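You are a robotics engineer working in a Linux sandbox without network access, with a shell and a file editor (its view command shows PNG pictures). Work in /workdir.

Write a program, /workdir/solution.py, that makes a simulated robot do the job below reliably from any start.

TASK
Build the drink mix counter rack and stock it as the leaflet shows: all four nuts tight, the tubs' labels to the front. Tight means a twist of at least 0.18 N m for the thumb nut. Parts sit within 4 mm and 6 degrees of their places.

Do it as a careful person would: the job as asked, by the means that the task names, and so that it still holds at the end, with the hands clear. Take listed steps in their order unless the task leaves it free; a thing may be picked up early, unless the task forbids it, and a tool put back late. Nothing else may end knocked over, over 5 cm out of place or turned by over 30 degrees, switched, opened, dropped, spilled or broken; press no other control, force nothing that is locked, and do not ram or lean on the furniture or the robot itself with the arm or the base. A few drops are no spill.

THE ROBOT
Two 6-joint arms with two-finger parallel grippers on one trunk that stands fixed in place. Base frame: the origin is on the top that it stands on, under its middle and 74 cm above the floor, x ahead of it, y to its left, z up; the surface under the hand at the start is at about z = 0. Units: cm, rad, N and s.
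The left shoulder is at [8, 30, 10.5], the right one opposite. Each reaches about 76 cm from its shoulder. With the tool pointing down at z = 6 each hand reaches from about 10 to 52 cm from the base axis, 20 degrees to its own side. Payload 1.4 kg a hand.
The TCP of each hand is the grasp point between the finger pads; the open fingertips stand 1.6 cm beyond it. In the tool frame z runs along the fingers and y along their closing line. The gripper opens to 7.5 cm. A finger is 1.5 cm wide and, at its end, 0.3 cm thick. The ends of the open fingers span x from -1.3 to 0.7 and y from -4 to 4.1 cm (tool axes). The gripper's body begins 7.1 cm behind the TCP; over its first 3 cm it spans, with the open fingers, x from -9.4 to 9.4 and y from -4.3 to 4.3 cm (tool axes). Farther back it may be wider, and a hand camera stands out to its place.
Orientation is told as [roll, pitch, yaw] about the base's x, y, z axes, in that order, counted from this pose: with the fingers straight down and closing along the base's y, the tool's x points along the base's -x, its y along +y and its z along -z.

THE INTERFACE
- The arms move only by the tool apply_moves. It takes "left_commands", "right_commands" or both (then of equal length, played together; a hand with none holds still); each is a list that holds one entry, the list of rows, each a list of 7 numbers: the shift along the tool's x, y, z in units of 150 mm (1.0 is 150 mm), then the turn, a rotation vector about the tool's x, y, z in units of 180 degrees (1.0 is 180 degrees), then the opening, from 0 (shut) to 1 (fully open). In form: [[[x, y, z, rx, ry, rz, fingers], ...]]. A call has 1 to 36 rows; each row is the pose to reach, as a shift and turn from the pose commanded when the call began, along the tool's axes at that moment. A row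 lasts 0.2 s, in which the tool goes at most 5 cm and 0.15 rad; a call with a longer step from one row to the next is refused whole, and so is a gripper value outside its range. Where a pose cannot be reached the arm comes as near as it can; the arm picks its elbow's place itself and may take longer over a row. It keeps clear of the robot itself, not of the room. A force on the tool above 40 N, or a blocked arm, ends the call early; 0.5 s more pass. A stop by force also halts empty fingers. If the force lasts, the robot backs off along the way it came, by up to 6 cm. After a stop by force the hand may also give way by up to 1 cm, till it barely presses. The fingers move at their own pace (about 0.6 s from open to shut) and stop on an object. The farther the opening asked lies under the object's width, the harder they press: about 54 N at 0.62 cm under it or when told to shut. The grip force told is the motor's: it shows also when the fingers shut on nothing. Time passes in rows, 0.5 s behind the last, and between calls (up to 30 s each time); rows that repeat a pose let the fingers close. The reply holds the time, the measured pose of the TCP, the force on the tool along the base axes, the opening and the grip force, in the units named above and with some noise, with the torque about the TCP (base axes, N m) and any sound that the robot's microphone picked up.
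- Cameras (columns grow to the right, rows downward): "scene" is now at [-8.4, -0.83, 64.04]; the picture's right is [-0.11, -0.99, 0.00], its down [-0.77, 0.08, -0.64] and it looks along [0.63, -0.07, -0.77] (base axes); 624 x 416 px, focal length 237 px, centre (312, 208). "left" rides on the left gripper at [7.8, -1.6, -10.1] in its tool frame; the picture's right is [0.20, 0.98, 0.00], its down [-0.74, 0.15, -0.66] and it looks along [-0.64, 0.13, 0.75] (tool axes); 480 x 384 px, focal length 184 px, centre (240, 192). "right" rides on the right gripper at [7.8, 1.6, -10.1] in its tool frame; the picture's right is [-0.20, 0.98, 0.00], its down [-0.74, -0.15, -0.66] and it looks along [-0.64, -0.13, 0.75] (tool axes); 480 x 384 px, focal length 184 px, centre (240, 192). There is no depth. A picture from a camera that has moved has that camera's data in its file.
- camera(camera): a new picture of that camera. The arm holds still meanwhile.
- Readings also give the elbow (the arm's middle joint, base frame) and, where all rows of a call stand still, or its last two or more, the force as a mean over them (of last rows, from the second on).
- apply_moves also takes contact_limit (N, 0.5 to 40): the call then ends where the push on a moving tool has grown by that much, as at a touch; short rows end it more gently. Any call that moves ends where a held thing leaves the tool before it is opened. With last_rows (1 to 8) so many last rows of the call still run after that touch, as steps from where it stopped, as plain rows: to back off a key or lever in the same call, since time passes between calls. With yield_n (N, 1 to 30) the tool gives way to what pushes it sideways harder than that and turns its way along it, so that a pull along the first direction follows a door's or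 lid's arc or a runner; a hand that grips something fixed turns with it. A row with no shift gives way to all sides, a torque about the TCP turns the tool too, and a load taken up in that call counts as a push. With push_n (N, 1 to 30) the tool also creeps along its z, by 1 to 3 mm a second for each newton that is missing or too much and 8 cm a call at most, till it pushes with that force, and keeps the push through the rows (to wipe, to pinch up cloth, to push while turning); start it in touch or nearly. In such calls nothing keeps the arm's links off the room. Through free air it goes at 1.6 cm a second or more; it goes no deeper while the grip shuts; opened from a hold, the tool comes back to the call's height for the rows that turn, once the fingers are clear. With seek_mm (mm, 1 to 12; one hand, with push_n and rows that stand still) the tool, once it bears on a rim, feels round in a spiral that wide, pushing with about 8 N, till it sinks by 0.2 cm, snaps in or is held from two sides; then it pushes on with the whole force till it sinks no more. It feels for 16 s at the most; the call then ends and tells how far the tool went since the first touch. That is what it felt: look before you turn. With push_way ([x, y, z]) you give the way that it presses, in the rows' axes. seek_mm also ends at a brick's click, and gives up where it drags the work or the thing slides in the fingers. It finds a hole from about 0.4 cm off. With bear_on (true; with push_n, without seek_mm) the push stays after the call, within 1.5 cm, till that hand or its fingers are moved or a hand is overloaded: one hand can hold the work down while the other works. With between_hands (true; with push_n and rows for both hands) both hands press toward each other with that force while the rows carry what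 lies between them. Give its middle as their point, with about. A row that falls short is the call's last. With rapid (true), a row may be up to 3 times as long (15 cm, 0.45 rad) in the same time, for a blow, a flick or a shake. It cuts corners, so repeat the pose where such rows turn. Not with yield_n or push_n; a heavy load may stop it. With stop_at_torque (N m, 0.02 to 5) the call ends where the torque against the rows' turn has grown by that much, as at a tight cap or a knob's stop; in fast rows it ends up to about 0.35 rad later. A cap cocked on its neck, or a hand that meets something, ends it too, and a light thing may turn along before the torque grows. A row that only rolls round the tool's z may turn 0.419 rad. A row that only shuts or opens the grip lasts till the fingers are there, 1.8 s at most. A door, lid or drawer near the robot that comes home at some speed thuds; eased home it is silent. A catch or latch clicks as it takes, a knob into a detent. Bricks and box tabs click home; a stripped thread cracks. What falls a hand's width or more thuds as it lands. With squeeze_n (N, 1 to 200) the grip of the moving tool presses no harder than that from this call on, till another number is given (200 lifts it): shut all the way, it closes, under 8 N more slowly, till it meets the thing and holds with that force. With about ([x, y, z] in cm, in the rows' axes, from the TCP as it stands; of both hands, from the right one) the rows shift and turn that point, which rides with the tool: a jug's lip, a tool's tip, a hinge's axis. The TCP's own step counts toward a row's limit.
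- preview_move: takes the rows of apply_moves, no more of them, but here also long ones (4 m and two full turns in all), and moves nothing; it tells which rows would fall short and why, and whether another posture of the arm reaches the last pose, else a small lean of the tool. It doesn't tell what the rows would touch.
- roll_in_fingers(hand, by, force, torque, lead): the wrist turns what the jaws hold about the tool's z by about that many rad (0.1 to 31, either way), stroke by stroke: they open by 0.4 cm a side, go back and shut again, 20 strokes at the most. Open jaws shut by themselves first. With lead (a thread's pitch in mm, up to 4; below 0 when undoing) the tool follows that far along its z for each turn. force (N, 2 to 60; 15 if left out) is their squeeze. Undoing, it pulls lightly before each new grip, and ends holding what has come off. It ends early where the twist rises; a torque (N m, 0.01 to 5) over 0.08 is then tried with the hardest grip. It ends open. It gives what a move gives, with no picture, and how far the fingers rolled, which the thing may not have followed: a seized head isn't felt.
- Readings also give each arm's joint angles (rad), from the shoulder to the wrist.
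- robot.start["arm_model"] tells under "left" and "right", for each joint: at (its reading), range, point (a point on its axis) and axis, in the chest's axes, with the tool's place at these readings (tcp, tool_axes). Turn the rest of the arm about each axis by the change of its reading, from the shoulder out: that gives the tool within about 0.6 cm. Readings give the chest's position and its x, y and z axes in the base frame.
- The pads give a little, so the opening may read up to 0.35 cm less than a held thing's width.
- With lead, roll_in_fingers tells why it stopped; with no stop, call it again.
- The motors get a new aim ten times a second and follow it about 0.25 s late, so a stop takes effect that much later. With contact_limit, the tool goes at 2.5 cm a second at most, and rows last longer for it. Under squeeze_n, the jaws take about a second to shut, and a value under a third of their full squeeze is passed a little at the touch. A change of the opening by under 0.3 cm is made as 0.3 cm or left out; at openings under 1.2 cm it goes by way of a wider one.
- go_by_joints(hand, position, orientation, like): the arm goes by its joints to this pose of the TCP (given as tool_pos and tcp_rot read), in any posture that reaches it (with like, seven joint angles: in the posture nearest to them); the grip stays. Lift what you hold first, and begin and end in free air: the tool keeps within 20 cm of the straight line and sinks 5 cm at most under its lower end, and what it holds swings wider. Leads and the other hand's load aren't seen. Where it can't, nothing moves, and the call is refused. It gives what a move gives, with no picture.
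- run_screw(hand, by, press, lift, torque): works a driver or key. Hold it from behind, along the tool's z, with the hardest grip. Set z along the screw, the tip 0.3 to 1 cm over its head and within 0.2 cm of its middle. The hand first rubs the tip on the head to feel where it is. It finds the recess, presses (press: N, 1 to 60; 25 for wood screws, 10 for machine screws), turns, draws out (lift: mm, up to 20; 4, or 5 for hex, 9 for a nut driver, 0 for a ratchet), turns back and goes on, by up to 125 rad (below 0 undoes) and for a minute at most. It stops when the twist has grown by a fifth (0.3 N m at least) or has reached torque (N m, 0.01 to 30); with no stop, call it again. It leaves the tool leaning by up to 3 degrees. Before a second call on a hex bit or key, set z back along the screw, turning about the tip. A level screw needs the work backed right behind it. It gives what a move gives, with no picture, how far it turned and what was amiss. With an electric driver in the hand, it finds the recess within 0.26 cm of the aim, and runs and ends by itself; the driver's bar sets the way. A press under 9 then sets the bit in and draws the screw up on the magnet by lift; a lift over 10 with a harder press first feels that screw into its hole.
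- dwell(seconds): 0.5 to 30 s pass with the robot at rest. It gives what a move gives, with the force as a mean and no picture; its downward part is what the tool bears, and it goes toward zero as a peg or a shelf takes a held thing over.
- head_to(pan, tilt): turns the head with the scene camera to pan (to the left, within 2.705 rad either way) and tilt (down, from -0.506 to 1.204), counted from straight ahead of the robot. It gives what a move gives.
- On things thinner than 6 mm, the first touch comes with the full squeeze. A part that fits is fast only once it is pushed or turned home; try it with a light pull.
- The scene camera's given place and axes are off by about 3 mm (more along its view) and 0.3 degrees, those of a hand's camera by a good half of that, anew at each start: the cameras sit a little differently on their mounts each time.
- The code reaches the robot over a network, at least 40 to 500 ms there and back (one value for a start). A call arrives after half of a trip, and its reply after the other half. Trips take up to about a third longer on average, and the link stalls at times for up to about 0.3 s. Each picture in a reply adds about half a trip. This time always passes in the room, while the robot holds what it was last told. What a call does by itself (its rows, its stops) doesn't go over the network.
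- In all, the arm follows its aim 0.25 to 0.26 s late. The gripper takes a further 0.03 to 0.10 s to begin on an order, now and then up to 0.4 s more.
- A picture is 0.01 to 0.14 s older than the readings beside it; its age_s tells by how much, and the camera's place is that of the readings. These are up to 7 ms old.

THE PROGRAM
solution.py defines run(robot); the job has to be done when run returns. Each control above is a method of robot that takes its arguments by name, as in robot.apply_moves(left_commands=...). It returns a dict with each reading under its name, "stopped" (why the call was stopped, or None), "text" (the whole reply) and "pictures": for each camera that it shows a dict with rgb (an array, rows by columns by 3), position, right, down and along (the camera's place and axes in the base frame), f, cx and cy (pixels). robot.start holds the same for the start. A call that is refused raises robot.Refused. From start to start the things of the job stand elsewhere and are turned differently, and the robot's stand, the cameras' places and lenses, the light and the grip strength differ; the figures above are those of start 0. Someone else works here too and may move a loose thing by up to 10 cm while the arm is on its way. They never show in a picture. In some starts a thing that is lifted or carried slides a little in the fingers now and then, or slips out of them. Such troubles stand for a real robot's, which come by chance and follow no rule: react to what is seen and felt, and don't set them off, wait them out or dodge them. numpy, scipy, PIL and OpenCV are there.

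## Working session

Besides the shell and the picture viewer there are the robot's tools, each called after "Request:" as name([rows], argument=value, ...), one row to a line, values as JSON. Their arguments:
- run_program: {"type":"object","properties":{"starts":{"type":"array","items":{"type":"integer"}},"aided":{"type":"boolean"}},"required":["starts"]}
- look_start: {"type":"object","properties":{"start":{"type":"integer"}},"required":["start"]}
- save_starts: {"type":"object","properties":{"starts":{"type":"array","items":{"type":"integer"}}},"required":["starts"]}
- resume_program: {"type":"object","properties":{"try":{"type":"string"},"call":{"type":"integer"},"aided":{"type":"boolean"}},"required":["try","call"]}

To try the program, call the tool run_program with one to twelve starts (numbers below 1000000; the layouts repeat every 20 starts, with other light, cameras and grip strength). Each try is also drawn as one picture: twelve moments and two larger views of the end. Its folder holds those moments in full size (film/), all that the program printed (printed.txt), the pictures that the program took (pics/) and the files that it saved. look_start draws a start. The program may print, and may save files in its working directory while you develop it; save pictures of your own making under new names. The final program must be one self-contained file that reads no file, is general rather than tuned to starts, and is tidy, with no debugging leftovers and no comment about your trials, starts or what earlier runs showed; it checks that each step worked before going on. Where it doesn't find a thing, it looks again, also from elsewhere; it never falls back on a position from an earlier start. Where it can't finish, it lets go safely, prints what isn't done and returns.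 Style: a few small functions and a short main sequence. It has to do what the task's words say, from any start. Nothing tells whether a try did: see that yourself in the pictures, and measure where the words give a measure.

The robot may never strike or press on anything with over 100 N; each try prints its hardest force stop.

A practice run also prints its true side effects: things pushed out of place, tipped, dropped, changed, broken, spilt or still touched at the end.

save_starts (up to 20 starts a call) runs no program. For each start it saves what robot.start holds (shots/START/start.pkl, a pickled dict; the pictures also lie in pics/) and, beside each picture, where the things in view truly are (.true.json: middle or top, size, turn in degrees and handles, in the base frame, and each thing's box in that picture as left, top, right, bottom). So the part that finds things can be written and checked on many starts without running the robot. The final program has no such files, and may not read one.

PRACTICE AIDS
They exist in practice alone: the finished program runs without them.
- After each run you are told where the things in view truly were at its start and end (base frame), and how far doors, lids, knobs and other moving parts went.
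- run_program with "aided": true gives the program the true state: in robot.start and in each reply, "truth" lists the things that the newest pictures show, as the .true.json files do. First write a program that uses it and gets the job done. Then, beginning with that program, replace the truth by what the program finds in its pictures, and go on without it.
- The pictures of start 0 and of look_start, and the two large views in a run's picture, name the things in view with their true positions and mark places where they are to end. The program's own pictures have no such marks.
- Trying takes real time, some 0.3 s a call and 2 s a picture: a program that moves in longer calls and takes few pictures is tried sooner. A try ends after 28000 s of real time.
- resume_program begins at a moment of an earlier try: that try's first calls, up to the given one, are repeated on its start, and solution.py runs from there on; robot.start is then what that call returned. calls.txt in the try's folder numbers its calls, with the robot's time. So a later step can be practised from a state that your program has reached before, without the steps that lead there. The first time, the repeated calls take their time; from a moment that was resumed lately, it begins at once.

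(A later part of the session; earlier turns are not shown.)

```bash
cd /workdir; cat src/f_handle.py
```

```text
# ---------------------------------------------------------------- looking

def viewpoints(world, arm, point, distance, margin, count):
    """Free motor angles from which the hand's camera has that point in the open half of its picture, and its places."""
    T = np.array([pointing((0, 0, 0), arm.bearing(point) + yaw, pitch, roll) for yaw, pitch, roll
                  in RANDOM.uniform((-80, -5, -20), (80, 85, 20), (count, 3)) * DEG])
    rays = arm.lens.rays(RANDOM.uniform((170, 70), (310, 140), (count, 2)))
    rays *= distance * RANDOM.uniform(0.85, 1.2, (count, 1)) / norm(rays, axis=1, keepdims=True)
    T[:, :3, 3] = point - (T[:, :3, :3] @ carry(arm.true_mount(), rays)[..., None])[..., 0]
    Q, room = arm.solve(T)
    good = room > 0.08
    if good.any():
        good[good] = world.clearance(arm, Q[good], cap=margin) >= margin
    return Q[good], (T[good] @ arm.true_mount())[:, :3, 3]


def go_and_see(world, arm, points, distance=20, margin=2.5, facing=(0, 0, 0)):
    """Takes the hand's camera, if it can, to where these points show, best from the side that `facing` points to."""
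    middle, other = points.mean(0), world.other(arm)
    for farther, share, count, laziness in ((1, 1, 500, 0.04), (1.4, 1, 800, 0.2), (1.2, 0.6, 2000, 0.04),
                                            (1.9, 0.6, 2000, 0.5)):
        Q, eyes = (part[:60] for part in viewpoints(world, arm, middle, distance * farther, margin * share, count))
        if len(Q):
            balls = other.balls(other.q, other.gap)[0]
            merit = np.array([1 - hidden(eye, points, world.solids(), balls).mean() for eye in eyes])
            merit += np.minimum(arm.room(Q), 0.3) / 2 - laziness * norm(Q - arm.q, axis=1)
            merit += 0.5 * (eyes - middle) @ facing / norm(eyes - middle, axis=1)
            if world.go(arm, Q[np.argsort(-merit)[:3]], min(margin, 4)):
                return
    log("TROUBLE no viewpoint")


def top_of(thing):
    return carry(thing.pose(), thing.shape.points[:: 1 + len(thing.shape.points) // 40] + [0, 0, 0.1])


def shows(world, arm, wanted):
    """Takes a picture; true if the part is in it. Loose parts that fit it badly are sought near their places."""
    view = world.view(arm)
    seen = world.study(view, [wanted])
    for thing in [t for t in world.things if t.parent is None and not t.lost]:
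        sighting = seen.get(thing)
        quality, plain = (sighting.quality, sighting.plain() and sighting.count > 35) if sighting else (0, False)
        absent = wanted.rides_on(thing) and not any(t in seen and seen[t].fits for t in (thing, wanted))
        if absent or plain and quality < (0.75 if thing.kind == "shelf" else 0.4):
            anyhow = not upright(thing.pose()) or thing.place()[2] > 0.3
            if search(world, view, thing, 13, max(FITS, quality + 0.12), anyhow) and wanted.rides_on(thing):
                seen = world.study(view, [wanted])
    return wanted in seen and seen[wanted].fits


def nearer_arm(world, place):
    return min(world.arms, key=lambda arm: norm(arm.pivots[0, :2] - place[:2]))


def search_near(world, place, things, within=np.inf, anyhow=False, distance=30):
    """Searches for these parts with a hand's camera over that place. Returns those not found."""
    arm = world.work_with(nearer_arm(world, place))
    go_and_see(world, arm, place * [1, 1, 0] + ring(distance / 5, 1.5), distance)
    view = world.view(arm)
    world.study(view)
    return [thing for thing in things if not search(world, view, thing, within, anyhow=anyhow)]


def stations(world):
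    """Places over which the hands' cameras see the whole table between them."""
    return [place for place in grid((16, 42), (20, 38, 0, -20, -40), [0]) if world.right_end < place[1] < world.left_end]


def sweep(world, things):
    """Searches the whole table for these parts with the hands' cameras. Returns those not found."""
    for place in stations(world):
        things = things and search_near(world, place, things)
    return things


def vacant_slots(world, thing):
    """Where a frame or the sign can stand, as (parent, pose in it): in the holder, then in the rack."""
    in_rack = {"frame": [channel(1), channel(-1)], "sign": [shift(0, CHANNEL_Y + SLOT_Y, PLATE + SLOT_BOTTOM - NOTCH)]}
    slots = [(world.the("holder"), local) for kind, local in IN_HOLDER if kind == thing.kind]
    slots += [(world.the("base"), local) for local in in_rack.get(thing.kind, [])]
    return [(parent, local) for parent, local in slots if not world.at(thing.kind, parent.pose() @ local)]


def stands_in_slot(world, thing):
    """Looks whether a lost frame or sign stands in a slot near its last place, even askew."""
    last = thing.pose()
    for parent, local in vacant_slots(world, thing):
        if norm(carry(parent.pose(), local[:3, 3]) - last[:3, 3]) < 8:
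            thing.put(parent, local, ASKEW[thing.kind])
            thing.missing = False
            arm = world.work_with(nearer_arm(world, thing.place()))
            go_and_see(world, arm, top_of(thing), 24, 4, thing.pose()[:3, int(thing.kind == "sign")] * -0.5)
            if shows(world, arm, thing):
                return True
            thing.put(None, last, TUMBLED)
            thing.missing = True
    return False


def lies_there(world, thing):
    """Searches from near by for a part that may have fallen over, close to its place."""
    return not search_near(world, thing.place(), [thing], 4.5, True, 15 + thing.shape.radius)


def find_again(world, thing):
    """Looks for a part that is not where it was: near by, then from the head, then everywhere."""
    def found_from(place):
        if place is not None:
            return not search_near(world, place, [thing], 18 + norm(place - last[:3, 3]), anyhow)
        for arm in world.arms:
            world.park(arm)
        return not survey(world, [thing], anyhow)

    thing = thing.parent if thing.parent is world.the("holder") else thing
    thing.attach(None)
    last, anyhow = thing.pose(), thing.kind not in ("base", "holder")
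    thing.missing, thing.placed, thing.ruled_out = True, False, []
    if stands_in_slot(world, thing):
        return
    for place in (last[:3, 3], last[:3, 3], None, None, *stations(world)):
        if found_from(place):
            if not anyhow or lies_there(world, thing):
                thing.ruled_out = []
                return
            thing.ruled_out.append(thing.place())
            thing.mean, thing.missing = last, True
    raise Trouble(f"the {thing} is not to be found")


def look_at(world, thing, facing=(-0.9, 0, 0.5)):
    """Looks at a loose part from near by, and searches for it if it is not there."""
    arm = world.work_with(nearer_arm(world, thing.place()))
    go_and_see(world, arm, top_of(thing), 17 + thing.shape.radius / 2, 3, np.array(facing))
    if not shows(world, arm, thing):
        find_again(world, thing)


def calibrate(world, arm):
    """Looks at the parts from several sides, till the arm's model agrees with the pictures."""
    world.work_with(arm)
    targets = sorted((t for t in world.things if not t.parent and not t.lost),
                     key=lambda t: norm(t.place()[:2] - arm.pivots[0, :2]))
    base, good = world.the("base"), 0
    for k, target in enumerate([base, base, *targets[:8:2], base, *targets[1:8:2], base]):
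        distance, margin = (36, 7) if good < 1 else (27, 5) if good < 3 else (20, 3)
        go_and_see(world, arm, top_of(target), distance, margin, np.array([0, arm.sign * (-1) ** k * 0.6, 0]))
        view = world.view(arm)
        seen = world.study(view)
        good += sum(s.count for s in seen.values() if s.fits) > 150
        if base in seen and seen[base].fits and Colours(world, view).front_shows(base) < -0.15:
            base.put(None, base.pose() @ turn(z=np.pi), ON_TABLE)
            world.study(view)
        if good >= 7:
            return
    if good < 4:
        raise Trouble(f"the {arm.side} hand's camera does not make out the parts")


# ---------------------------------------------------------------- taking and setting down

class Grip(NamedTuple):
    """A part's least and greatest width between the fingers, their opening round it, and their squeeze."""
    least: float
    most: float
    opening: float
    squeeze: float = 200


GRIPS = {"base": Grip(2.14, 2.14, 3.9), "frame": Grip(1.2, 1.8, 2.8), "shelf": Grip(5.6, 5.6, 7.1),
         "sign": Grip(0.4, 0.4, 2.4), "nut": Grip(1.5, 2.54, 3.75), "tub": Grip(4.04, 4.26, 5.45, 25)}
BACK, ABOVE, RELEASE = 6.0, 2.5, 0.7
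IN_HAND = spread((0.2, 0.08, 0.2), (1.2, 3, 1.2))
HAND_CORNERS = np.array([(0, 0, TIP, 1), (-10, 0, -6.3, 1), (9, 0, -10, 1), (0, 0, -30, 1)])
ALL_ROUND = np.arange(0, 360, 15)
AWKWARD, REGRASP = 3.2, 1.0


def touching(point, depth, *degrees):
    """A tool pose with this yaw, pitch and roll, whose fingertips reach that far past the point."""
    return pointing(point, *np.radians(degrees)) @ shift(z=depth - TIP)


def unzip(pairs):
    return tuple(map(np.array, zip(*pairs)))


@functools.cache
def grasps(kind):
    """Tool poses in the part's frame, each with a cost. The steep ones are for parts that have fallen over."""
    pairs = itertools.product
    if kind == "base":
        return [(touching((x, y, 2.05), 0.7, yaw, pitch), pitch / 60)
                for x, y, yaw, pitch in pairs((-SPAN, SPAN), (-6.5, 0, 7), (-90, 90), (0, 15, 30))]
    if kind == "frame":
        return ([(touching((0, 0.2, 8.6), 1.6, 90, pitch), abs(pitch - 30) / 60) for pitch in range(10, 55, 5)]
                + [(touching((0, 0.22, 5.6), 0.1, yaw, pitch), 2)
                   for yaw, pitch in pairs((0, 180), (-90, -70, -55, -50, 62, 68, 75, 90))])
    if kind == "shelf":
        return [(touching((side * x, 0, 1.1), 0.8, 90 + side * 90, pitch), pitch / 60 + (x < 3) * (2 - x / 4))
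                for side, x, pitch in pairs((-1, 1), (3, 0, -4), range(0, 40, 5)) if x > 0 or pitch < 20]
    if kind == "sign":
        return [(touching((side * x, 0, 6.2), 1.2, 90 + side * 90, pitch), abs(x - 2) / 15 + pitch / 100)
                for side, x, pitch in pairs((-1, 1), range(-4, 9, 2), range(20, 55, 5)) if x > 0 or pitch < 40]
    if kind == "nut":
        return ([(touching((0, 0, 1.1), 0.75 if abs(pitch) < 125 else 0.05, yaw, pitch), min(1.5, abs(pitch) / 40))
                 for yaw, pitch in pairs(ALL_ROUND, range(-170, 181, 10))]
                + [(touching((0, 0, 1.1), 0.55, *angles), 1.8) for angles in pairs(ALL_ROUND, (-30, -20), (-10, 10))])
    return [(touching((0, 0, 5.4), 1.2, yaw, pitch), abs(pitch) / 100 + (not 0 <= pitch <= 50))
            for yaw, pitch in pairs(ALL_ROUND, range(-150, 151, 10))]


def tool_efforts(world, arm, thing, tools, opening):
    """What it costs the arm to go to these tool poses, and to lift or draw back from them. After troubles it dares more."""
    costs, chosen = np.full(len(tools), np.inf), np.flatnonzero(arm.solve(tools)[1] > 0.01)
    if len(chosen):
        tools = tools[chosen]
        Q, room = arm.solve(np.stack([tools, shift(z=ABOVE) @ tools, tools @ shift(z=-ABOVE)], 1))
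        clear = world.clearance(arm, Q, opening, [thing], bare=True, cap=1.0)
        room, clear = room.reshape(-1, 3).min(1), clear.reshape(-1, 3).min(1)
        good = (room > 0.01) & (clear > -0.07 * world.troubles)
        costs[chosen] = np.where(good, 2 - np.minimum(room / 0.25, 1) - clear - 5 * np.minimum(clear, 0), np.inf)
    return costs


def efforts(world, arm, thing, poses, holds, taking=True, slope=0.25):
    """For each pose of the part and each hold, the arm's cost of taking or leaving it there. The fingers' closing
    line may have that slope."""
    poses, holds, grip = np.array(poses), np.array(holds), GRIPS[thing.kind]
    heights = np.einsum("ni,mij->nmj", poses[:, 2], holds)
    n, m = np.nonzero((abs(heights[..., 1]) < slope) & ((heights @ HAND_CORNERS.T).min(2) > 0))
    tools, costs = poses[n] @ holds[m], np.full(heights.shape[:2], np.inf)
    if len(tools):
        keys = np.round(tools.reshape(-1, 16) @ np.sqrt(np.arange(16) + np.pi), 7)
        _, distinct, which = np.unique(keys, return_index=True, return_inverse=True)
        opening = grip.opening if taking else grip.most + RELEASE
        costs[n, m] = np.concatenate([tool_efforts(world, arm, thing, tools[some], opening)
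                                      for some in np.array_split(distinct, len(distinct) // 500 + 1)])[which]
    return costs + 2 * heights[..., 1] ** 2


def taking_costs(world, thing, poses):
    """For each pose of the part, the least cost of taking it."""
    holds, costs = unzip(grasps(thing.kind))
    return np.min([costs + efforts(world, arm, thing, poses, holds) for arm in world.arms], axis=(0, 2))


class Plan(NamedTuple):
    cost: float
    thing: Thing
    arm: Arm = None
    grasp: np.ndarray = None
    goal: np.ndarray = None


def cheapest(plans):
    return min(plans, key=lambda plan: plan.cost)


def best_plan(world, thing, goals, options=None):
    """The cheapest plan for moving the part to one of the goals, which are (pose, cost). After troubles it varies."""
    plans, held = [Plan(np.inf, thing)], isinstance(thing.parent, Arm)
    holds, costs = unzip([(inv(thing.mean), 0)] if held else options or grasps(thing.kind))
    effort = functools.partial(efforts, world, slope=0.65 if thing.kind == "tub" else 0.25)
    costs = costs + RANDOM.exponential(0.3 * world.troubles, len(costs))
    for arm in [] if not goals else [thing.parent] if held else world.arms:
        taking = costs if held else costs + effort(arm, thing, [thing.pose()], holds)[0]
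        usable, (poses, goal_costs) = np.isfinite(taking), unzip(goals)
        if usable.any():
            totals = taking[usable] + effort(arm, thing, poses, holds[usable], False) + goal_costs[:, None]
            for k in np.argsort(totals.min(0))[:15]:
                grasp, goal = holds[usable][k], totals[:, k].argmin()
                if held or totals[goal, k] == np.inf or arm.is_let(thing.pose() @ grasp, GRIPS[thing.kind].opening):
                    plans.append(Plan(totals[goal, k], thing, arm, grasp, poses[goal]))
                    break
    return cheapest(plans)


def lying_poses(thing):
    """The ways in which the part may be laid down at the origin: as usual, or if it has fallen over, anyhow."""
    T = thing.pose()
    spin = np.arctan2(-T[2, 0], -T[2, 1]) if thing.shape.round and abs(T[2, 2]) < 0.95 else 0
    return [turn(z=yaw * DEG) @ resting(thing.shape, rest) @ turn(z=spin) for yaw in ALL_ROUND
            for rest in RESTS[thing.kind] if upright(rest) or not upright(T)]


def free_spots(world, thing, users, avoid=()):
    """Poses on the table, with costs, at a few places within easy reach of each of these arms."""
    def costs_at(places, lyings):
        poses = np.array([shift(*place) for place in places])[:, None] @ lyings
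        points = carry_each(poses.reshape(-1, 4, 4), thing.shape.points[::3])
        room = world.gaps(np.pad(points, ((0, 0), (0, 0), (0, 1))), [thing], 6.0)
        if len(avoid):
            room = np.minimum(room, KDTree(avoid[:, :2]).query(points[..., :2])[0].min(1) - 1)
        crowding = np.where(room > 0.9, (6 - room) * 0.4 + 2 * (room < 1.5), np.inf).reshape(len(places), -1)
        return poses, crowding + norm(places - thing.place(), axis=1)[:, None] / 60

    lyings, spots = np.array(lying_poses(thing)), []
    table = grid(np.arange(8, 44, 2.0), np.arange(world.right_end + 4, world.left_end - 4, 2.0), [0])
    for user in users if len(lyings) else ():
        places = table[abs(norm(table[:, :2] - user.pivots[0, :2], axis=1) - 30) < 10]
        costs = costs_at(places, lyings[:1] if thing.shape.round else lyings[:12])[1].min(1)
        for _ in range(6):
            best = places[[costs.argmin()]]
            spots += [spot for spot in zip(*(part[0] for part in costs_at(best, lyings))) if spot[1] < np.inf]
            costs[norm(places - best, axis=1) < 7] += 10
    return spots


def stages(world, thing, goals):
    """Poses on the table, each with the cost of getting the part on from there to a goal, by further regrasps too."""
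    spots = free_spots(world, thing, world.arms)
    if not spots:
        return []
    (poses, costs), (ends, end_costs), (holds, hold_costs) = map(unzip, (spots, goals, grasps(thing.kind)))
    there = np.array([efforts(world, arm, thing, poses, holds) for arm in world.arms])
    onward = np.array([(efforts(world, arm, thing, ends, holds, False) + end_costs[:, None]).min(0) for arm in world.arms])
    for _ in range(4):
        values = costs + REGRASP + (there + (onward + hold_costs)[:, None]).min((0, 2))
        onward = np.minimum(onward, (there + values[:, None]).min(1))
    return [stage for stage in zip(poses, values) if stage[1] < np.inf]


def reach(world, arm, *tools):
    """Goes to the first of these tool poses that is free and within reach."""
    Q, room = arm.solve(np.array(tools))
    if room.max() < 0:
        raise Trouble(f"the {arm.side} hand cannot reach there")
    merit = np.minimum(room, 0.02) * 200 + world.clearance(arm, Q, cap=0.5)
    if not world.go(arm, [Q[k] for k in np.argsort(-merit, kind="stable") if room[k] >= 0]):
        raise Trouble(f"the {arm.side} arm finds no free way")


def holds_it(arm, thing):
    return GRIPS[thing.kind].least - 0.45 < arm.gap < GRIPS[thing.kind].most + 0.3


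def close_in(world, arm, thing, grasp):
    """Grips the part, after looking whether it is still there."""
    arm.grip(GRIPS[thing.kind].opening)
    planned = thing.pose() @ grasp
    reach(world, arm, *[planned @ shift(z=-back) for back in (BACK, 4, ABOVE)])
    if thing.kind == "nut" and not thing.parent:
        search(world, world.view(arm), thing, 2, anyhow=True)
    if not shows(world, arm, thing):
        find_again(world, thing)
        raise Trouble(f"the {thing} was not at its place")
    if norm((thing.pose() @ grasp - planned)[:3] * [10, 10, 10, 1]) > 2.5:
        raise Trouble(f"the {thing} has been moved")
    arm.slide(thing.pose() @ grasp @ shift(z=-ABOVE))
    if not shows(world, arm, thing) or arm.miss(thing.pose() @ grasp @ shift(z=-ABOVE)) > 1.2:
        raise Trouble(f"the {thing} has been moved")
    arm.settle(thing.pose() @ grasp @ shift(z=-ABOVE), 0.3)
    arm.advance(thing.pose() @ grasp)
    if arm.miss(thing.pose() @ grasp) < 1.2:
        arm.settle(thing.pose() @ grasp, 0.2)
    if arm.miss(thing.pose() @ grasp) > 0.6:
        raise Trouble(f"the fingers do not get round the {thing}")
    arm.grip(0, GRIPS[thing.kind].squeeze)
    if not holds_it(arm, thing):
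        raise Trouble(f"the fingers missed the {thing}")


def take(world, plan):
    cost, thing, arm, grasp, _ = plan
    if cost == np.inf:
        raise Trouble(f"neither hand can take the {thing} to its place")
    if thing.parent is not world.work_with(arm):
        close_in(world, arm, thing, grasp)
        thing.clasp(arm, grasp, IN_HAND)
        thing.placed, thing.clues = False, thing.clues * 0.5
        arm.slide(shift(z=ABOVE) @ arm.pose(), 0.7)
    check_load(world, arm, thing)


def let_go(world, arm, thing, parent, play):
    """Leaves the part with its new parent, and draws the hand back."""
    arm.grip(min(GRIPS[thing.kind].most, arm.gap + 0.35) + RELEASE)
    thing.attach(parent)
    thing.play = play
    back_off(world, arm)


def back_off(world, arm):
    """Draws the empty hand back by the freest of a few straight ways."""
    here = arm.pose()
    ends = [end for way in (4.5, 3, 1.5) for end in (here @ shift(z=-way), shift(z=way) @ here,
                                                     arm.lifted(here @ shift(z=-way / 2), way / 2, 0.035 * way))]
    Q, room = arm.solve([between(here, end, part) for end in ends for part in (0.3, 0.6, 1)], arm.q)
    merits = np.minimum(world.clearance(arm, Q), [0.2, 0.5, 1] * len(ends)) + 100 * np.minimum(room, 0)
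    arm.slide(ends[np.argmax(merits.reshape(-1, 3).sum(1) - 0.02 * np.arange(len(ends)))], 0.8)


def check_load(world, arm, thing):
    """Feels whether the part is still in the fingers and looks how it lies there. Tells if it showed."""
    if not holds_it(arm, thing):
        raise Trouble(f"the {thing} slipped out of the fingers")
    other = world.other(arm)
    thing.loosen(thing.play * 0.3)
    return any([shows(world, eye, thing) for eye in ([arm] if other.is_parked() else [other, arm])])


def carry_over(world, arm, thing, goal, height):
    """Carries the held part to a little over that height above the goal, which is a function giving its pose."""
    reach(world, arm, *[shift(z=height + more) @ goal() @ inv(thing.mean) for more in (2.5, 1.2, 0.3)])
    check_load(world, arm, thing)


def move_on_table(world, plan):
    _, thing, arm, _, goal = plan
    take(world, plan)
    carry_over(world, arm, thing, lambda: goal, 0.5)
    arm.slide(shift(z=0.8) @ goal @ inv(thing.mean))
    arm.advance(shift(z=-0.1) @ goal @ inv(thing.mean))
    let_go(world, arm, thing, None, ON_TABLE)
    if upright(goal):
        thing.loosen(spread(0.1, 1))
        thing.pin(planar(*thing.place()[:2], yaw_of(thing.pose())), spread((99, 99, 0.03), (0.1, 0.1, 999)))
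    if not (shows(world, arm, thing) if upright(goal) else lies_there(world, thing)):
        find_again(world, thing)


def pinches(thing):
    """Tool poses in the part's frame from all sides, however it lies, each with a cost."""
    middle = carry(thing.pose(), thing.shape.centre)
    return [(inv(thing.pose()) @ touching(middle, 0.3, yaw, pitch, roll), pitch / 100)
            for yaw, pitch, roll in itertools.product(ALL_ROUND, range(-15, 61, 15), (-12, 0, 12))]


def make_room(world, thing):
    """For a part that no hand can get at: looks at it anew, and dares to go nearer to the neighbours' things. After
    that, sets aside the loose part next to it, or pulls a nut out by any grip."""
    look_at(world, thing)
    y, points = thing.place()[1], carry(thing.pose(), thing.shape.points)
    world.fence(min(world.right_end, y - 8), max(world.left_end, y + 6))
    others = [t for t in world.things if t is not thing and not t.parent and t.kind in ("nut", "tub", "shelf")]
    for other in sorted(others, key=lambda t: cdist([t.place()], points).min())[:3 * (world.troubles > 0)]:
        around = np.concatenate([points + offset for offset in ring(7, 0)])
        plan = best_plan(world, other, free_spots(world, other, world.arms, around))
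        if plan.cost < np.inf and cdist([other.place()], points).min() < 14:
            return move_on_table(world, plan)
    if thing.kind == "nut":
        move_on_table(world, best_plan(world, thing, free_spots(world, thing, world.arms), pinches(thing)))


def pick(world, things, goals):
    """Takes one of these parts so that it can be set at one of the goals. If need be it is first laid down
    elsewhere or otherwise turned."""
    things = [t for t in things if isinstance(t.parent, Arm) or norm(t.place() - goals[0][0][:3, 3]) < 3.5] or things
    plan = cheapest(best_plan(world, thing, goals) for thing in things)
    for _ in range(5):
        if plan.cost < AWKWARD:
            break
        staging = cheapest(best_plan(world, thing, stages(world, thing, goals)) for thing in things)
        log("   plan", round(plan.cost, 2), "staging", round(staging.cost, 2), staging.arm and (staging.arm.side, staging.goal[:3, 3], round(lean_of(staging.goal) / DEG)))
        if staging.cost >= plan.cost:
            break
        move_on_table(world, staging)
        things = [staging.thing]
        plan = best_plan(world, staging.thing, goals)
    log("   plan", round(plan.cost, 2), plan.arm and (plan.arm.side, round(lean_of(plan.grasp @ DOWN) / DEG)))
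    if plan.cost == np.inf and not isinstance(plan.thing.parent, Arm):
        make_room(world, plan.thing)
    take(world, plan)
    return plan
```

```bash
cd /workdir; cat src/e_find.py src/j_tubs.py src/k_main.py
```

```text
# ---------------------------------------------------------------- finding the parts

def grid(*axes):
    return np.array(list(itertools.product(*axes)), float)


def ring(radius, z, count=8):
    return np.array([(radius * np.cos(a), radius * np.sin(a), z) for a in np.arange(count) * 2 * np.pi / count])


# Ranges of log(red / green), log(blue / green) and log(green), each counted from the table's.
TINTS = {"grey": ((-0.2, -0.03), (0.07, 0.4), (-0.15, 0.9)), "dark": ((-0.3, 0), (0.05, 0.45), (-3, -0.1)),
         "white": ((-0.12, 0.03), (0.04, 0.3), (0.2, 1.2)), "teal": ((-2, -0.2), (-0.1, 0.4), (-1.5, 0.3)),
         "brass": ((0.02, 0.4), (-3, -0.35), (-1.3, 0.8)),
         "lemon": ((-0.12, 0.15), (-3, -0.35), (-0.6, 1)), "orange": ((0.16, 0.9), (-3, -0.35), (-1.2, 0.6))}
IN_HOLDER = [("frame", shift(5.2, 0, PLATE)), ("frame", shift(0, 0, PLATE)), ("sign", planar(-5.2, 0, np.pi / 2, PLATE))]
PLAY_IN_SLOT = {"frame": spread((0.1, 0.15, 0.03), (0.2, 1.2, 0.5)), "sign": spread((0.4, 0.1, 0.03), (2, 0.2, 0.4))}
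ASKEW = {"frame": spread((0.3, 1.2, 0.5), (5, 4, 1.5)), "sign": spread((1.5, 0.3, 0.6), (6, 4, 1.5))}
# For each kind: a tint, points that show it, and their weight. Points of negative weight must not show it.
# A round part is taken to have its -y toward the camera.
PATCHES = {
    "base": [("grey", grid((-8, -4, 0, 4, 8), (-8, -4, 0, 4, 8.5), [PLATE]), 0.6),
             ("dark", grid((-SPAN, SPAN), range(-7, 9, 3), [1.8]), 0.4),
             ("grey", grid((-8, -4, 0, 4, 8), (-11.5, 12), [PLATE]), -0.3)],
    "holder": [("teal", grid([-5.2], range(-11, 12, 2), (3.5, 7.5)), 0.5),
               ("dark", np.r_[grid((0, 5.2), [7.6], range(4, 20, 3)), grid((0, 5.2), range(-7, 8, 3), [3])], 0.5)],
    "shelf": [("white", grid(np.linspace(-11.7, 11.7, 9), (-1.7, 0, 1.7), [0.6]), 1),
              ("white", np.r_[grid((-10.5, 0, 10.5), (-4, 4), [0.4]), grid((-14, 14), (-2, 0, 2), [0.4])], -0.7)],
    **{flavour: [(flavour, grid((-1.3, 0, 1.3), [-1.9], (4.8, 5.3, 5.8)), 0.7), (flavour, ring(1.3, TUB_HEIGHT), 0.3),
                 (flavour, grid((-3.2, 3.2), (-1, 1), (4, 6)), -0.5)] for flavour in ("lemon", "orange")},
    "nut": [("brass", ring(0.8, 1.3), 1), ("brass", ring(2.4, 1), -0.8)],
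    "frame": [("dark", np.r_[grid([0], range(-7, 9, 3), [0.9]), grid([0], [7.6], range(3, 19, 3)),
                             grid([0], [0.2], (3, 6, 9)), [(0, -7, 2.7), (0, -3, 2.7), (0, 4, 9.3)]], 1),
              ("dark", np.r_[grid([0], [4], (4, 6, 13, 17)), grid([0], (-4, 10.5), (7, 10))], -0.5)],
}
LOOSE = {"base": [None], "holder": [None], "shelf": [None] * 2, "tub": ["lemon", "orange"] * 3, "nut": [None] * 4}
FARTHEST = {"base": 50, "holder": 56, "shelf": 52, "tub": 66, "nut": 54, "frame": 60, "sign": 60}
CONVINCING = {"base": 1.1, "holder": 1.25, "shelf": 1.05, "tub": 1.25, "nut": 1.6, "frame": 1.25}
TABLE = grid(np.arange(3, 66, 0.6), np.arange(-60, 58, 0.6), [0])


class Colours:
    """A view's colours, counted from those of the table, and where the arms hide it."""

    def __init__(self, world, view):
        self.view, self.to_camera = view, inv(view.owner.camera_pose())
        arms = np.uint8(~view.free)
        for ball in world.balls_in(view):
            centre = carry(self.to_camera, ball[:3])
            if centre[2] > ball[3]:
                cv2.circle(arms, np.int32(view.project(centre)), int(view.focal * ball[3] / centre[2]), 1, -1)
        self.free = arms == 0
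        red, green, blue = np.log(view.smooth + 6).transpose(2, 0, 1)
        self.logs = np.dstack([red - green, blue - green, green])
        values, shown = self.at(self.logs, grid(range(0, 52), range(-40, 40), [0]))
        if shown.any():
            self.logs -= np.median(values[shown], axis=0)

    def at(self, image, points):
        """The image's values at these points of the room, and which of them show."""
        points = carry(self.to_camera, points)
        index = self.view.index(self.view.project(points))
        return image[index], self.free[index] & (points[..., 2] > 3)

    def tint(self, name):
        low, high = np.array(TINTS[name]).T
        return cv2.GaussianBlur(np.float32(((self.logs > low) & (self.logs < high)).all(2)), (0, 0), 0.7)

    def outline_fits(self, shape, poses):
        """From 0 to 1: how well the shape's edges lie on the picture's at each of these poses."""
        poses, fits = self.to_camera @ poses, np.zeros(len(poses))
        eyes = -np.einsum("nij,ni->nj", poses[:, :3, :3], poses[:, :3, 3])
        sides = np.round(1.5 * eyes / norm(eyes, axis=1, keepdims=True)) @ (1, 5, 25)
        for group in (sides == side for side in np.unique(sides)):
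            eye = eyes[group].mean(0)
            middles, halves = shape.edges(eye)
            some = RANDOM.permutation(np.flatnonzero(~shape.hides(eye, middles)))[:80]
            points, ends = (carry_each(poses[group], p[some]) for p in (middles, middles + halves))
            pixels, cap = self.view.project(points), self.view.focal * (0.5 if shape.round else 1) / norm(points, axis=2)
            fits[group] = 1 - self.view.mismatch(pixels, self.view.project(ends) - pixels, cap + 1)
        return fits

    def poses_to_try(self, thing, places, rest):
        if thing.shape.round and abs(rest[2, 2]) > 0.99:
            x, y, _ = (self.view.owner.camera_pose()[:3, 3] - places).T
            yaws = np.arctan2(x, -y)
        else:
            if thing.kind != "nut":
                places = places[np.unique(np.round(places / 1.3), axis=0, return_index=True)[1]]
            yaws = np.arange(0, 180 if thing.kind in ("base", "shelf") else 360, 15 if thing.shape.round else 7.5) * DEG
            places, yaws = np.repeat(places, len(yaws), 0), np.tile(yaws, len(places))
        poses = planar_each(*places.T[:2], yaws) @ resting(thing.shape, rest)
        poses[:, 2, 3] += places[:, 2]
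        return poses

    def likely_poses(self, thing, places, rest):
        """The poses at these places that suit the part best by colour and outline, with their colour's score."""
        poses, scores = self.poses_to_try(thing, places, rest), 0
        for name, points, weight in PATCHES[thing.flavour or thing.kind]:
            values, shown = self.at(self.tint(name), carry_each(poses, points))
            scores += weight * np.where(shown, values, 0.3).mean(1)
        best = np.argsort(-scores)[:min(8000, (scores > 0.3).sum())]
        poses, scores = poses[best], scores[best]
        merits, marks = scores + 1.5 * self.outline_fits(thing.shape, poses), carry_each(poses, grid([0], [0], (0, 5)))
        for _ in range(10 if upright(rest) else 5):
            if merits.any():
                best = merits.argmax()
                yield poses[best], scores[best]
                merits[norm(marks - marks[best], axis=2).max(1) < 2.5] = 0

    def front_shows(self, base):
        """Above zero if the orange edge lies where the base's front is taken to be."""
        redness = []
        for side in (-1, 1):
            points = grid(range(-11, 12), side * np.arange(9.1, 10, 0.2), [0.7]).reshape(23, -1, 3)
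            values, shown = self.at(self.logs[..., 0] - 0.3 * self.logs[..., 1], carry(base.pose(), points))
            redness.append(np.median(np.where(shown, values, 0.1).max(1)))
        return redness[0] - redness[1]


def free_places(world, thing, within, anyhow):
    """Where the part may lie: on the table, or if it may have fallen anyhow, on the other parts' floors too."""
    others = [t for t in world.things if not t.lost and not t.rides_on(thing)]
    floors = [carry(t.pose(), grid(*map(np.arange, t.shape.low[0, :2], t.shape.high[0, :2], (0.6, 0.6)),
                                   set(t.shape.high[:2, 2])))
              for t in others if anyhow and t.kind in ("base", "holder", "shelf")]
    places = np.concatenate([TABLE, *floors])
    places = places[(norm(places[:, :2] - thing.place()[:2], axis=1) < within) & (places[:, 0] < FARTHEST[thing.kind])]
    places = places[(world.right_end - 6 < places[:, 1]) & (places[:, 1] < world.left_end + 6)]
    for place in thing.ruled_out:
        places = places[norm(places[:, :2] - place[:2], axis=1) > 2]
    for other in others:
        places = places[other.shape.distance(carry(inv(other.pose()), places + [0, 0, 1])) > 0.9]
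    return places


def search(world, view, thing, within=np.inf, needed=FITS, anyhow=False):
    """Looks for a loose part at most that far from its last place; anyhow: it may have fallen. Tells if it was found."""
    places = free_places(world, thing, within, anyhow)
    rests = RESTS[thing.kind] + LEANING.get(thing.kind, []) if anyhow else RESTS[thing.kind][:1]
    colours, sight, belief = Colours(world, view), world.sight(view), world.belief
    group, last = [t for t in world.things if t.rides_on(thing)], thing.pose()
    before, results = (belief.means(), belief.cov.copy(), thing.parent, thing.missing), []
    for guess, score in [found for rest in rests if len(places) for found in colours.likely_poses(thing, places, rest)]:
        if results and score < max(results)[0] - 1.1 - 2 * anyhow:
            continue
        if thing.kind == "base" and guess[:2, 0] @ last[:2, 0] < 0:
            guess = guess @ turn(z=np.pi)
        thing.put(None, guess, ON_TABLE * [2, 2, 1, 1, 1, 2.5] if upright(guess) else TUMBLED)
        thing.missing = False
        if not upright(guess):
            thing.rest_on(carry(guess, thing.shape.middles)[:, 2].min())
        seen = fit(belief, sight, group, needed).get(thing)
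        merit = score + seen.quality + anyhow * seen.evidence() if seen and seen.fits and seen.count > 25 else 0
        alone = all(t is thing or t.lost or norm(t.place() - thing.place()) > 2 for t in world.all(thing.kind))
        if alone and merit > CONVINCING[thing.kind] + 0.2 * anyhow:
            merit += 0.05 * upright(guess) - 0.01 * anyhow * norm(guess[:2, 3] - last[:2, 3])
            results.append((merit, len(results), belief.means(), belief.cov))
        belief.set_means(before[0])
        belief.cov, thing.parent, thing.missing = before[1].copy(), *before[2:]
    if results:
        *_, means, belief.cov = max(results)
        belief.set_means(means)
        back = inv(thing.mean) @ last
        thing.mean = thing.mean @ turn(z=thing.shape.round * np.arctan2(back[1, 0] - back[0, 1], back[0, 0] + back[1, 1]))
        thing.parent, thing.missing, thing.placed, thing.confirmed, thing.clues = None, False, False, False, 0.0
        thing.play = ON_TABLE if upright(thing.pose()) else TUMBLED
    return bool(results)


def survey(world, things, anyhow=False):
    """Searches for these parts with the scene camera, also turning the head. Returns those not found."""
    pan, tilt = world.robot.start["head pan, tilt"] + RANDOM.normal(size=2) * 0.1 * (world.troubles > 0)
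    for more_pan, more_tilt in ((0, 0), (-0.4, -0.1), (0.4, 0)):
        world.robot.head_to(pan=pan + more_pan, tilt=min(tilt + more_tilt, 1.2))
        view = world.view(world.head)
        world.study(view)
        things = [thing for thing in things if not search(world, view, thing, anyhow=anyhow)]
        if not things:
            break
    return things


def expect_parts(world):
    """Enters the parts of the job, all still missing."""
    for kind, flavours in LOOSE.items():
        for flavour in flavours:
            world.add(kind, np.eye(4), flavour=flavour)
    for kind, local in IN_HOLDER:
        world.add(kind, local, PLAY_IN_SLOT[kind], world.the("holder")).missing = False


def find_bounds(world, colours):
    """Marks the leaflet that leans behind the tubs, and the neighbours' things on either side, as being in the way."""
    places = np.array([t.place() for t in world.things if not t.lost])
    world.right_end, world.left_end = places[:, 1].min() - 7, max(41, places[:, 1].max() + 7)
    xs, middle = np.arange(44, 62, 0.5), world.the("base").place()[1] + 3
    paleness = colours.at(colours.logs[..., 1:].sum(2), grid(xs, middle + np.arange(-18, 19), [0]))[0].reshape(len(xs), -1)
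    foot = xs[np.median(paleness[3:] - paleness[:-3], axis=1).argmax()]
    world.fixtures["leaflet"] = LEAFLET, shift(foot - 1, middle) @ turn(y=22 * DEG)
    world.fence(world.right_end, world.left_end)


# A tub's wall by bearing from the middle of its label and by height, and where that wall is printed white.
BEARING, HEIGHT = np.meshgrid(np.arange(360), np.arange(0.9, 4.2, 0.2))
WALL = np.dstack([2.02 * np.sin(BEARING * DEG), -2.02 * np.cos(BEARING * DEG), HEIGHT])
WHITE = (abs((BEARING + 179.5) % 360 - 180) < 52) | (abs(BEARING - 123.5) < 35.5) & (abs(HEIGHT - 2.53) < 1.33)


def read_label(world, view, tub):
    """Adds to the tub's clues how badly each of its turns explains the picture, and turns it to the best."""
    T, camera = tub.pose(), view.owner.camera_pose()
    points, outward = carry(T, WALL), (WALL * [0.5, 0.5, 0]) @ T[:3, :3].T
    rays = camera[:3, 3] - points
    distance, pixels = norm(rays, axis=2), view.project(carry(inv(camera), points))
    facing = (rays * outward).sum(2) / distance
    shown = (facing > 0.2) & view.free[view.index(pixels)]
    if shown.sum() < 200 or distance.mean() > 40:
        return
    shown[shown] = ~hidden(camera[:3, 3], (points + 0.15 * outward)[shown], world.solids(), world.balls_in(view))
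    rgb = cv2.remap(np.float32(view.rgb), np.float32(pixels), None, cv2.INTER_LINEAR) + 5
    white = np.clip((rgb[..., 2] / rgb[..., :2].max(2) - 0.35) / 0.5, 0, 1)
    against = shown * facing ** 2 * (20 / distance) ** 3 * (1 - 2 * white)
    tub.clues = tub.clues + np.fft.irfft(np.fft.rfft(against) * np.fft.rfft(WHITE).conj()).mean(0)
    best = int(gaussian_filter1d(tub.clues, 2, mode="wrap").argmin())
    tub.mean, tub.clues = tub.mean @ turn(z=best * DEG), np.roll(tub.clues - tub.clues[best], -best)


def label_doubt(tub):
    """By how many degrees the tub's turn may be off."""
    return abs(np.arange(-180, 180))[np.roll(tub.clues * np.ones(360), 180) < 0.6].max()


# ---------------------------------------------------------------- the tubs

STOCK = {"upper": "lemon", "lower": "orange"}
IN_POCKET = spread((0.13, 0.13, 0.015), (0.2, 0.2, 1))


def pocket(world, level, place):
    """The pose of a tub that stands in that pocket with its label to the front."""
    shelf = across(*[stud(world, side, level)[:3, 3] for side in (-1, 1)])
    return shelf @ shift(place * POCKET, 0, SHELF_FLOOR)


def find_label(world, tub):
    """Looks at the tub's wall, if need be from several sides, till its turn is known well enough to plan by."""
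    for facing in ((-0.9, 0, 0.4), (-0.3, 0.9, 0.4), (-0.3, -0.9, 0.4)):
        if label_doubt(tub) > 25:
            look_at(world, tub, facing)


def stock(world, level, place):
    """Sets a tub of the right flavour into that pocket, with its label to the front."""
    def way(height):
        return shift(z=height + 1.4) @ pocket(world, level, place)

    goal, tubs = pocket(world, level, place), world.loose("tub", STOCK[level])
    if (tub := world.at("tub", goal)) and tub.placed:
        return
    for tub in tubs:
        find_label(world, tub)
    _, tub, arm, _, _ = pick(world, tubs, [(goal, 0)])
    carry_over(world, arm, tub, lambda: way(0), 0)
    watch(world, arm, carry(goal, np.r_[ring(2.2, 2), ring(2.2, 7)]), -1.5 * goal[:3, 1])
    enter(world, arm, tub, way, (0, 0, 0), 1.15, 0.75)
    for _ in range(5):
        arm.advance(way(-1.35) @ inv(tub.mean))
        check_load(world, arm, tub)
        miss = offset(tub, way(-1.35))
        log("   floor", miss / spread(1, 1))
        if norm(miss[:3]) > 0.7 or norm(miss[:2]) < 0.14 and miss[2] < 0.2 and norm(miss[3:]) < 2 * DEG:
            break
    if norm(miss[:3]) > 0.5:
        raise Trouble(f"the {tub} does not go down into its pocket")
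    leave(world, arm, tub, pocket(world, level, place), IN_POCKET)


# ---------------------------------------------------------------- the job

POCKETS = list(itertools.product(STOCK, (0, 1, -1)))


def check_rack(world):
    """Looks over the rack with both hands, and sets the sign and the tubs right if they have shifted."""
    parts, front = world.all("sign") + world.all("tub"), -world.the("base").pose()[:3, 1]
    for _ in range(3):
        unseen = [part for part in parts if part.placed]
        for part in unseen:
            part.loosen(part.play)
        for arm in world.arms:
            go_and_see(world, world.work_with(arm), np.array([top_of(part).mean(0) for part in parts]), 24, 4, 2 * front)
            seen = world.study(world.view(arm), [part for part in parts if part.placed])
            unseen = [part for part in unseen if part not in seen or not seen[part].fits]
        for part in parts:
            if part in unseen or part.placed and not sits(world, part, 1.3):
                inspect(world, part)
            part.placed = part.placed and sits(world, part, 1.3)
            log("   check", part, part.placed, part.seat is not None and offset(part, world.the("base").pose() @ part.seat) / spread(1, 1))
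        if all(part.placed for part in parts):
            return
        if world.loose("sign"):
            fit_sign(world)
        for level, place in POCKETS:
            stock(world, level, place)
    raise Trouble("the sign or a tub does not stay at its place")


def put_away(world, thing):
    """Sets a held part down on the table, or if it cannot stand there, in the holder."""
    def way(height):
        return holder.pose() @ local @ shift(z=CHANNEL_TOP - PLATE + height)

    arm = thing.parent
    if thing.kind in LOOSE:
        move_on_table(world, best_plan(world, thing, free_spots(world, thing, [arm])))
    else:
        holder, local = vacant_slots(world, thing)[0]
        carry_over(world, arm, thing, lambda: way(0), 0)
        enter(world, arm, thing, way, (0, 0, 0), 1.8, 1.2)
        let_go(world, arm, thing, holder, PLAY_IN_SLOT[thing.kind])


def free_hands(world, keep=()):
    """Draws the hands clear of what they touch, and puts away what they hold, except for these kinds."""
    for arm in world.arms:
        held = next(iter(world.load(arm)), None)
        if held and holds_it(arm, held):
            if world.clearance(arm, arm.q)[0] < 1:
                arm.slide(shift(z=3) @ arm.pose(), 0.6)
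            continue
        if held:
            held.attach(None)
            held.missing = True
        if arm.opening == 0:
            arm.grip(arm.gap + 1)
        if world.clearance(arm, arm.q)[0] < 1:
            back_off(world, arm)
    for thing in world.things:
        if isinstance(thing.parent, Arm) and thing.kind not in keep:
            put_away(world, thing)


def recover(world):
    """Clears up after a trouble, and finds what has been lost. At first, a frame or the sign stays in the hand."""
    free_hands(world, keep=() if world.troubles == 4 else ("frame", "sign"))
    for thing in world.things:
        if thing.missing and world.surveyed:
            find_again(world, thing)


def attempt(world, step, *arguments):
    """Does the step, and tries anew after a trouble. Returns None, or the last trouble if it never worked."""
    for world.troubles in range(8):
        try:
            if world.troubles:
                recover(world)
            step(world, *arguments)
            return None
        except (Trouble, world.robot.Refused, ValueError, IndexError) as trouble:
            last = trouble
            log("TROUBLE", step.__name__, trouble, "" if isinstance(trouble, Trouble) else traceback.format_exc())
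    return last


def withdraw(world):
    free_hands(world)
    for arm in world.arms:
        world.park(arm)


SIDES = {1: "right", -1: "left"}
JOB = {"clearing the view": [swing_aside], "finding the parts": [look_around], "setting the base": [set_base],
       **{f"the {name} frame": [fit_frame, side] for side, name in SIDES.items()},
       **{f"the {level} shelf": [fit_shelf, level] for level in STEPS},
       **{f"the {level} {name} nut": [fit_nut, side, level] for level in STEPS for side, name in SIDES.items()},
       "the sign": [fit_sign],
       **{f"{STOCK[level]} tub {k % 3 + 1}": [stock, level, place] for k, (level, place) in enumerate(POCKETS)},
       "the last check": [check_rack]}


def run(robot):
    world, steps = World(robot), list(JOB)
    expect_parts(world)
    while steps and not (trouble := attempt(world, *JOB[steps[0]])):
        steps.pop(0)
    if steps:
        print(f"Stopped, as {trouble}. Not done: {', '.join(steps)}.")
    world.surveyed = False
    if trouble := attempt(world, withdraw):
        print(f"The hands are not clear, as {trouble}.")
```

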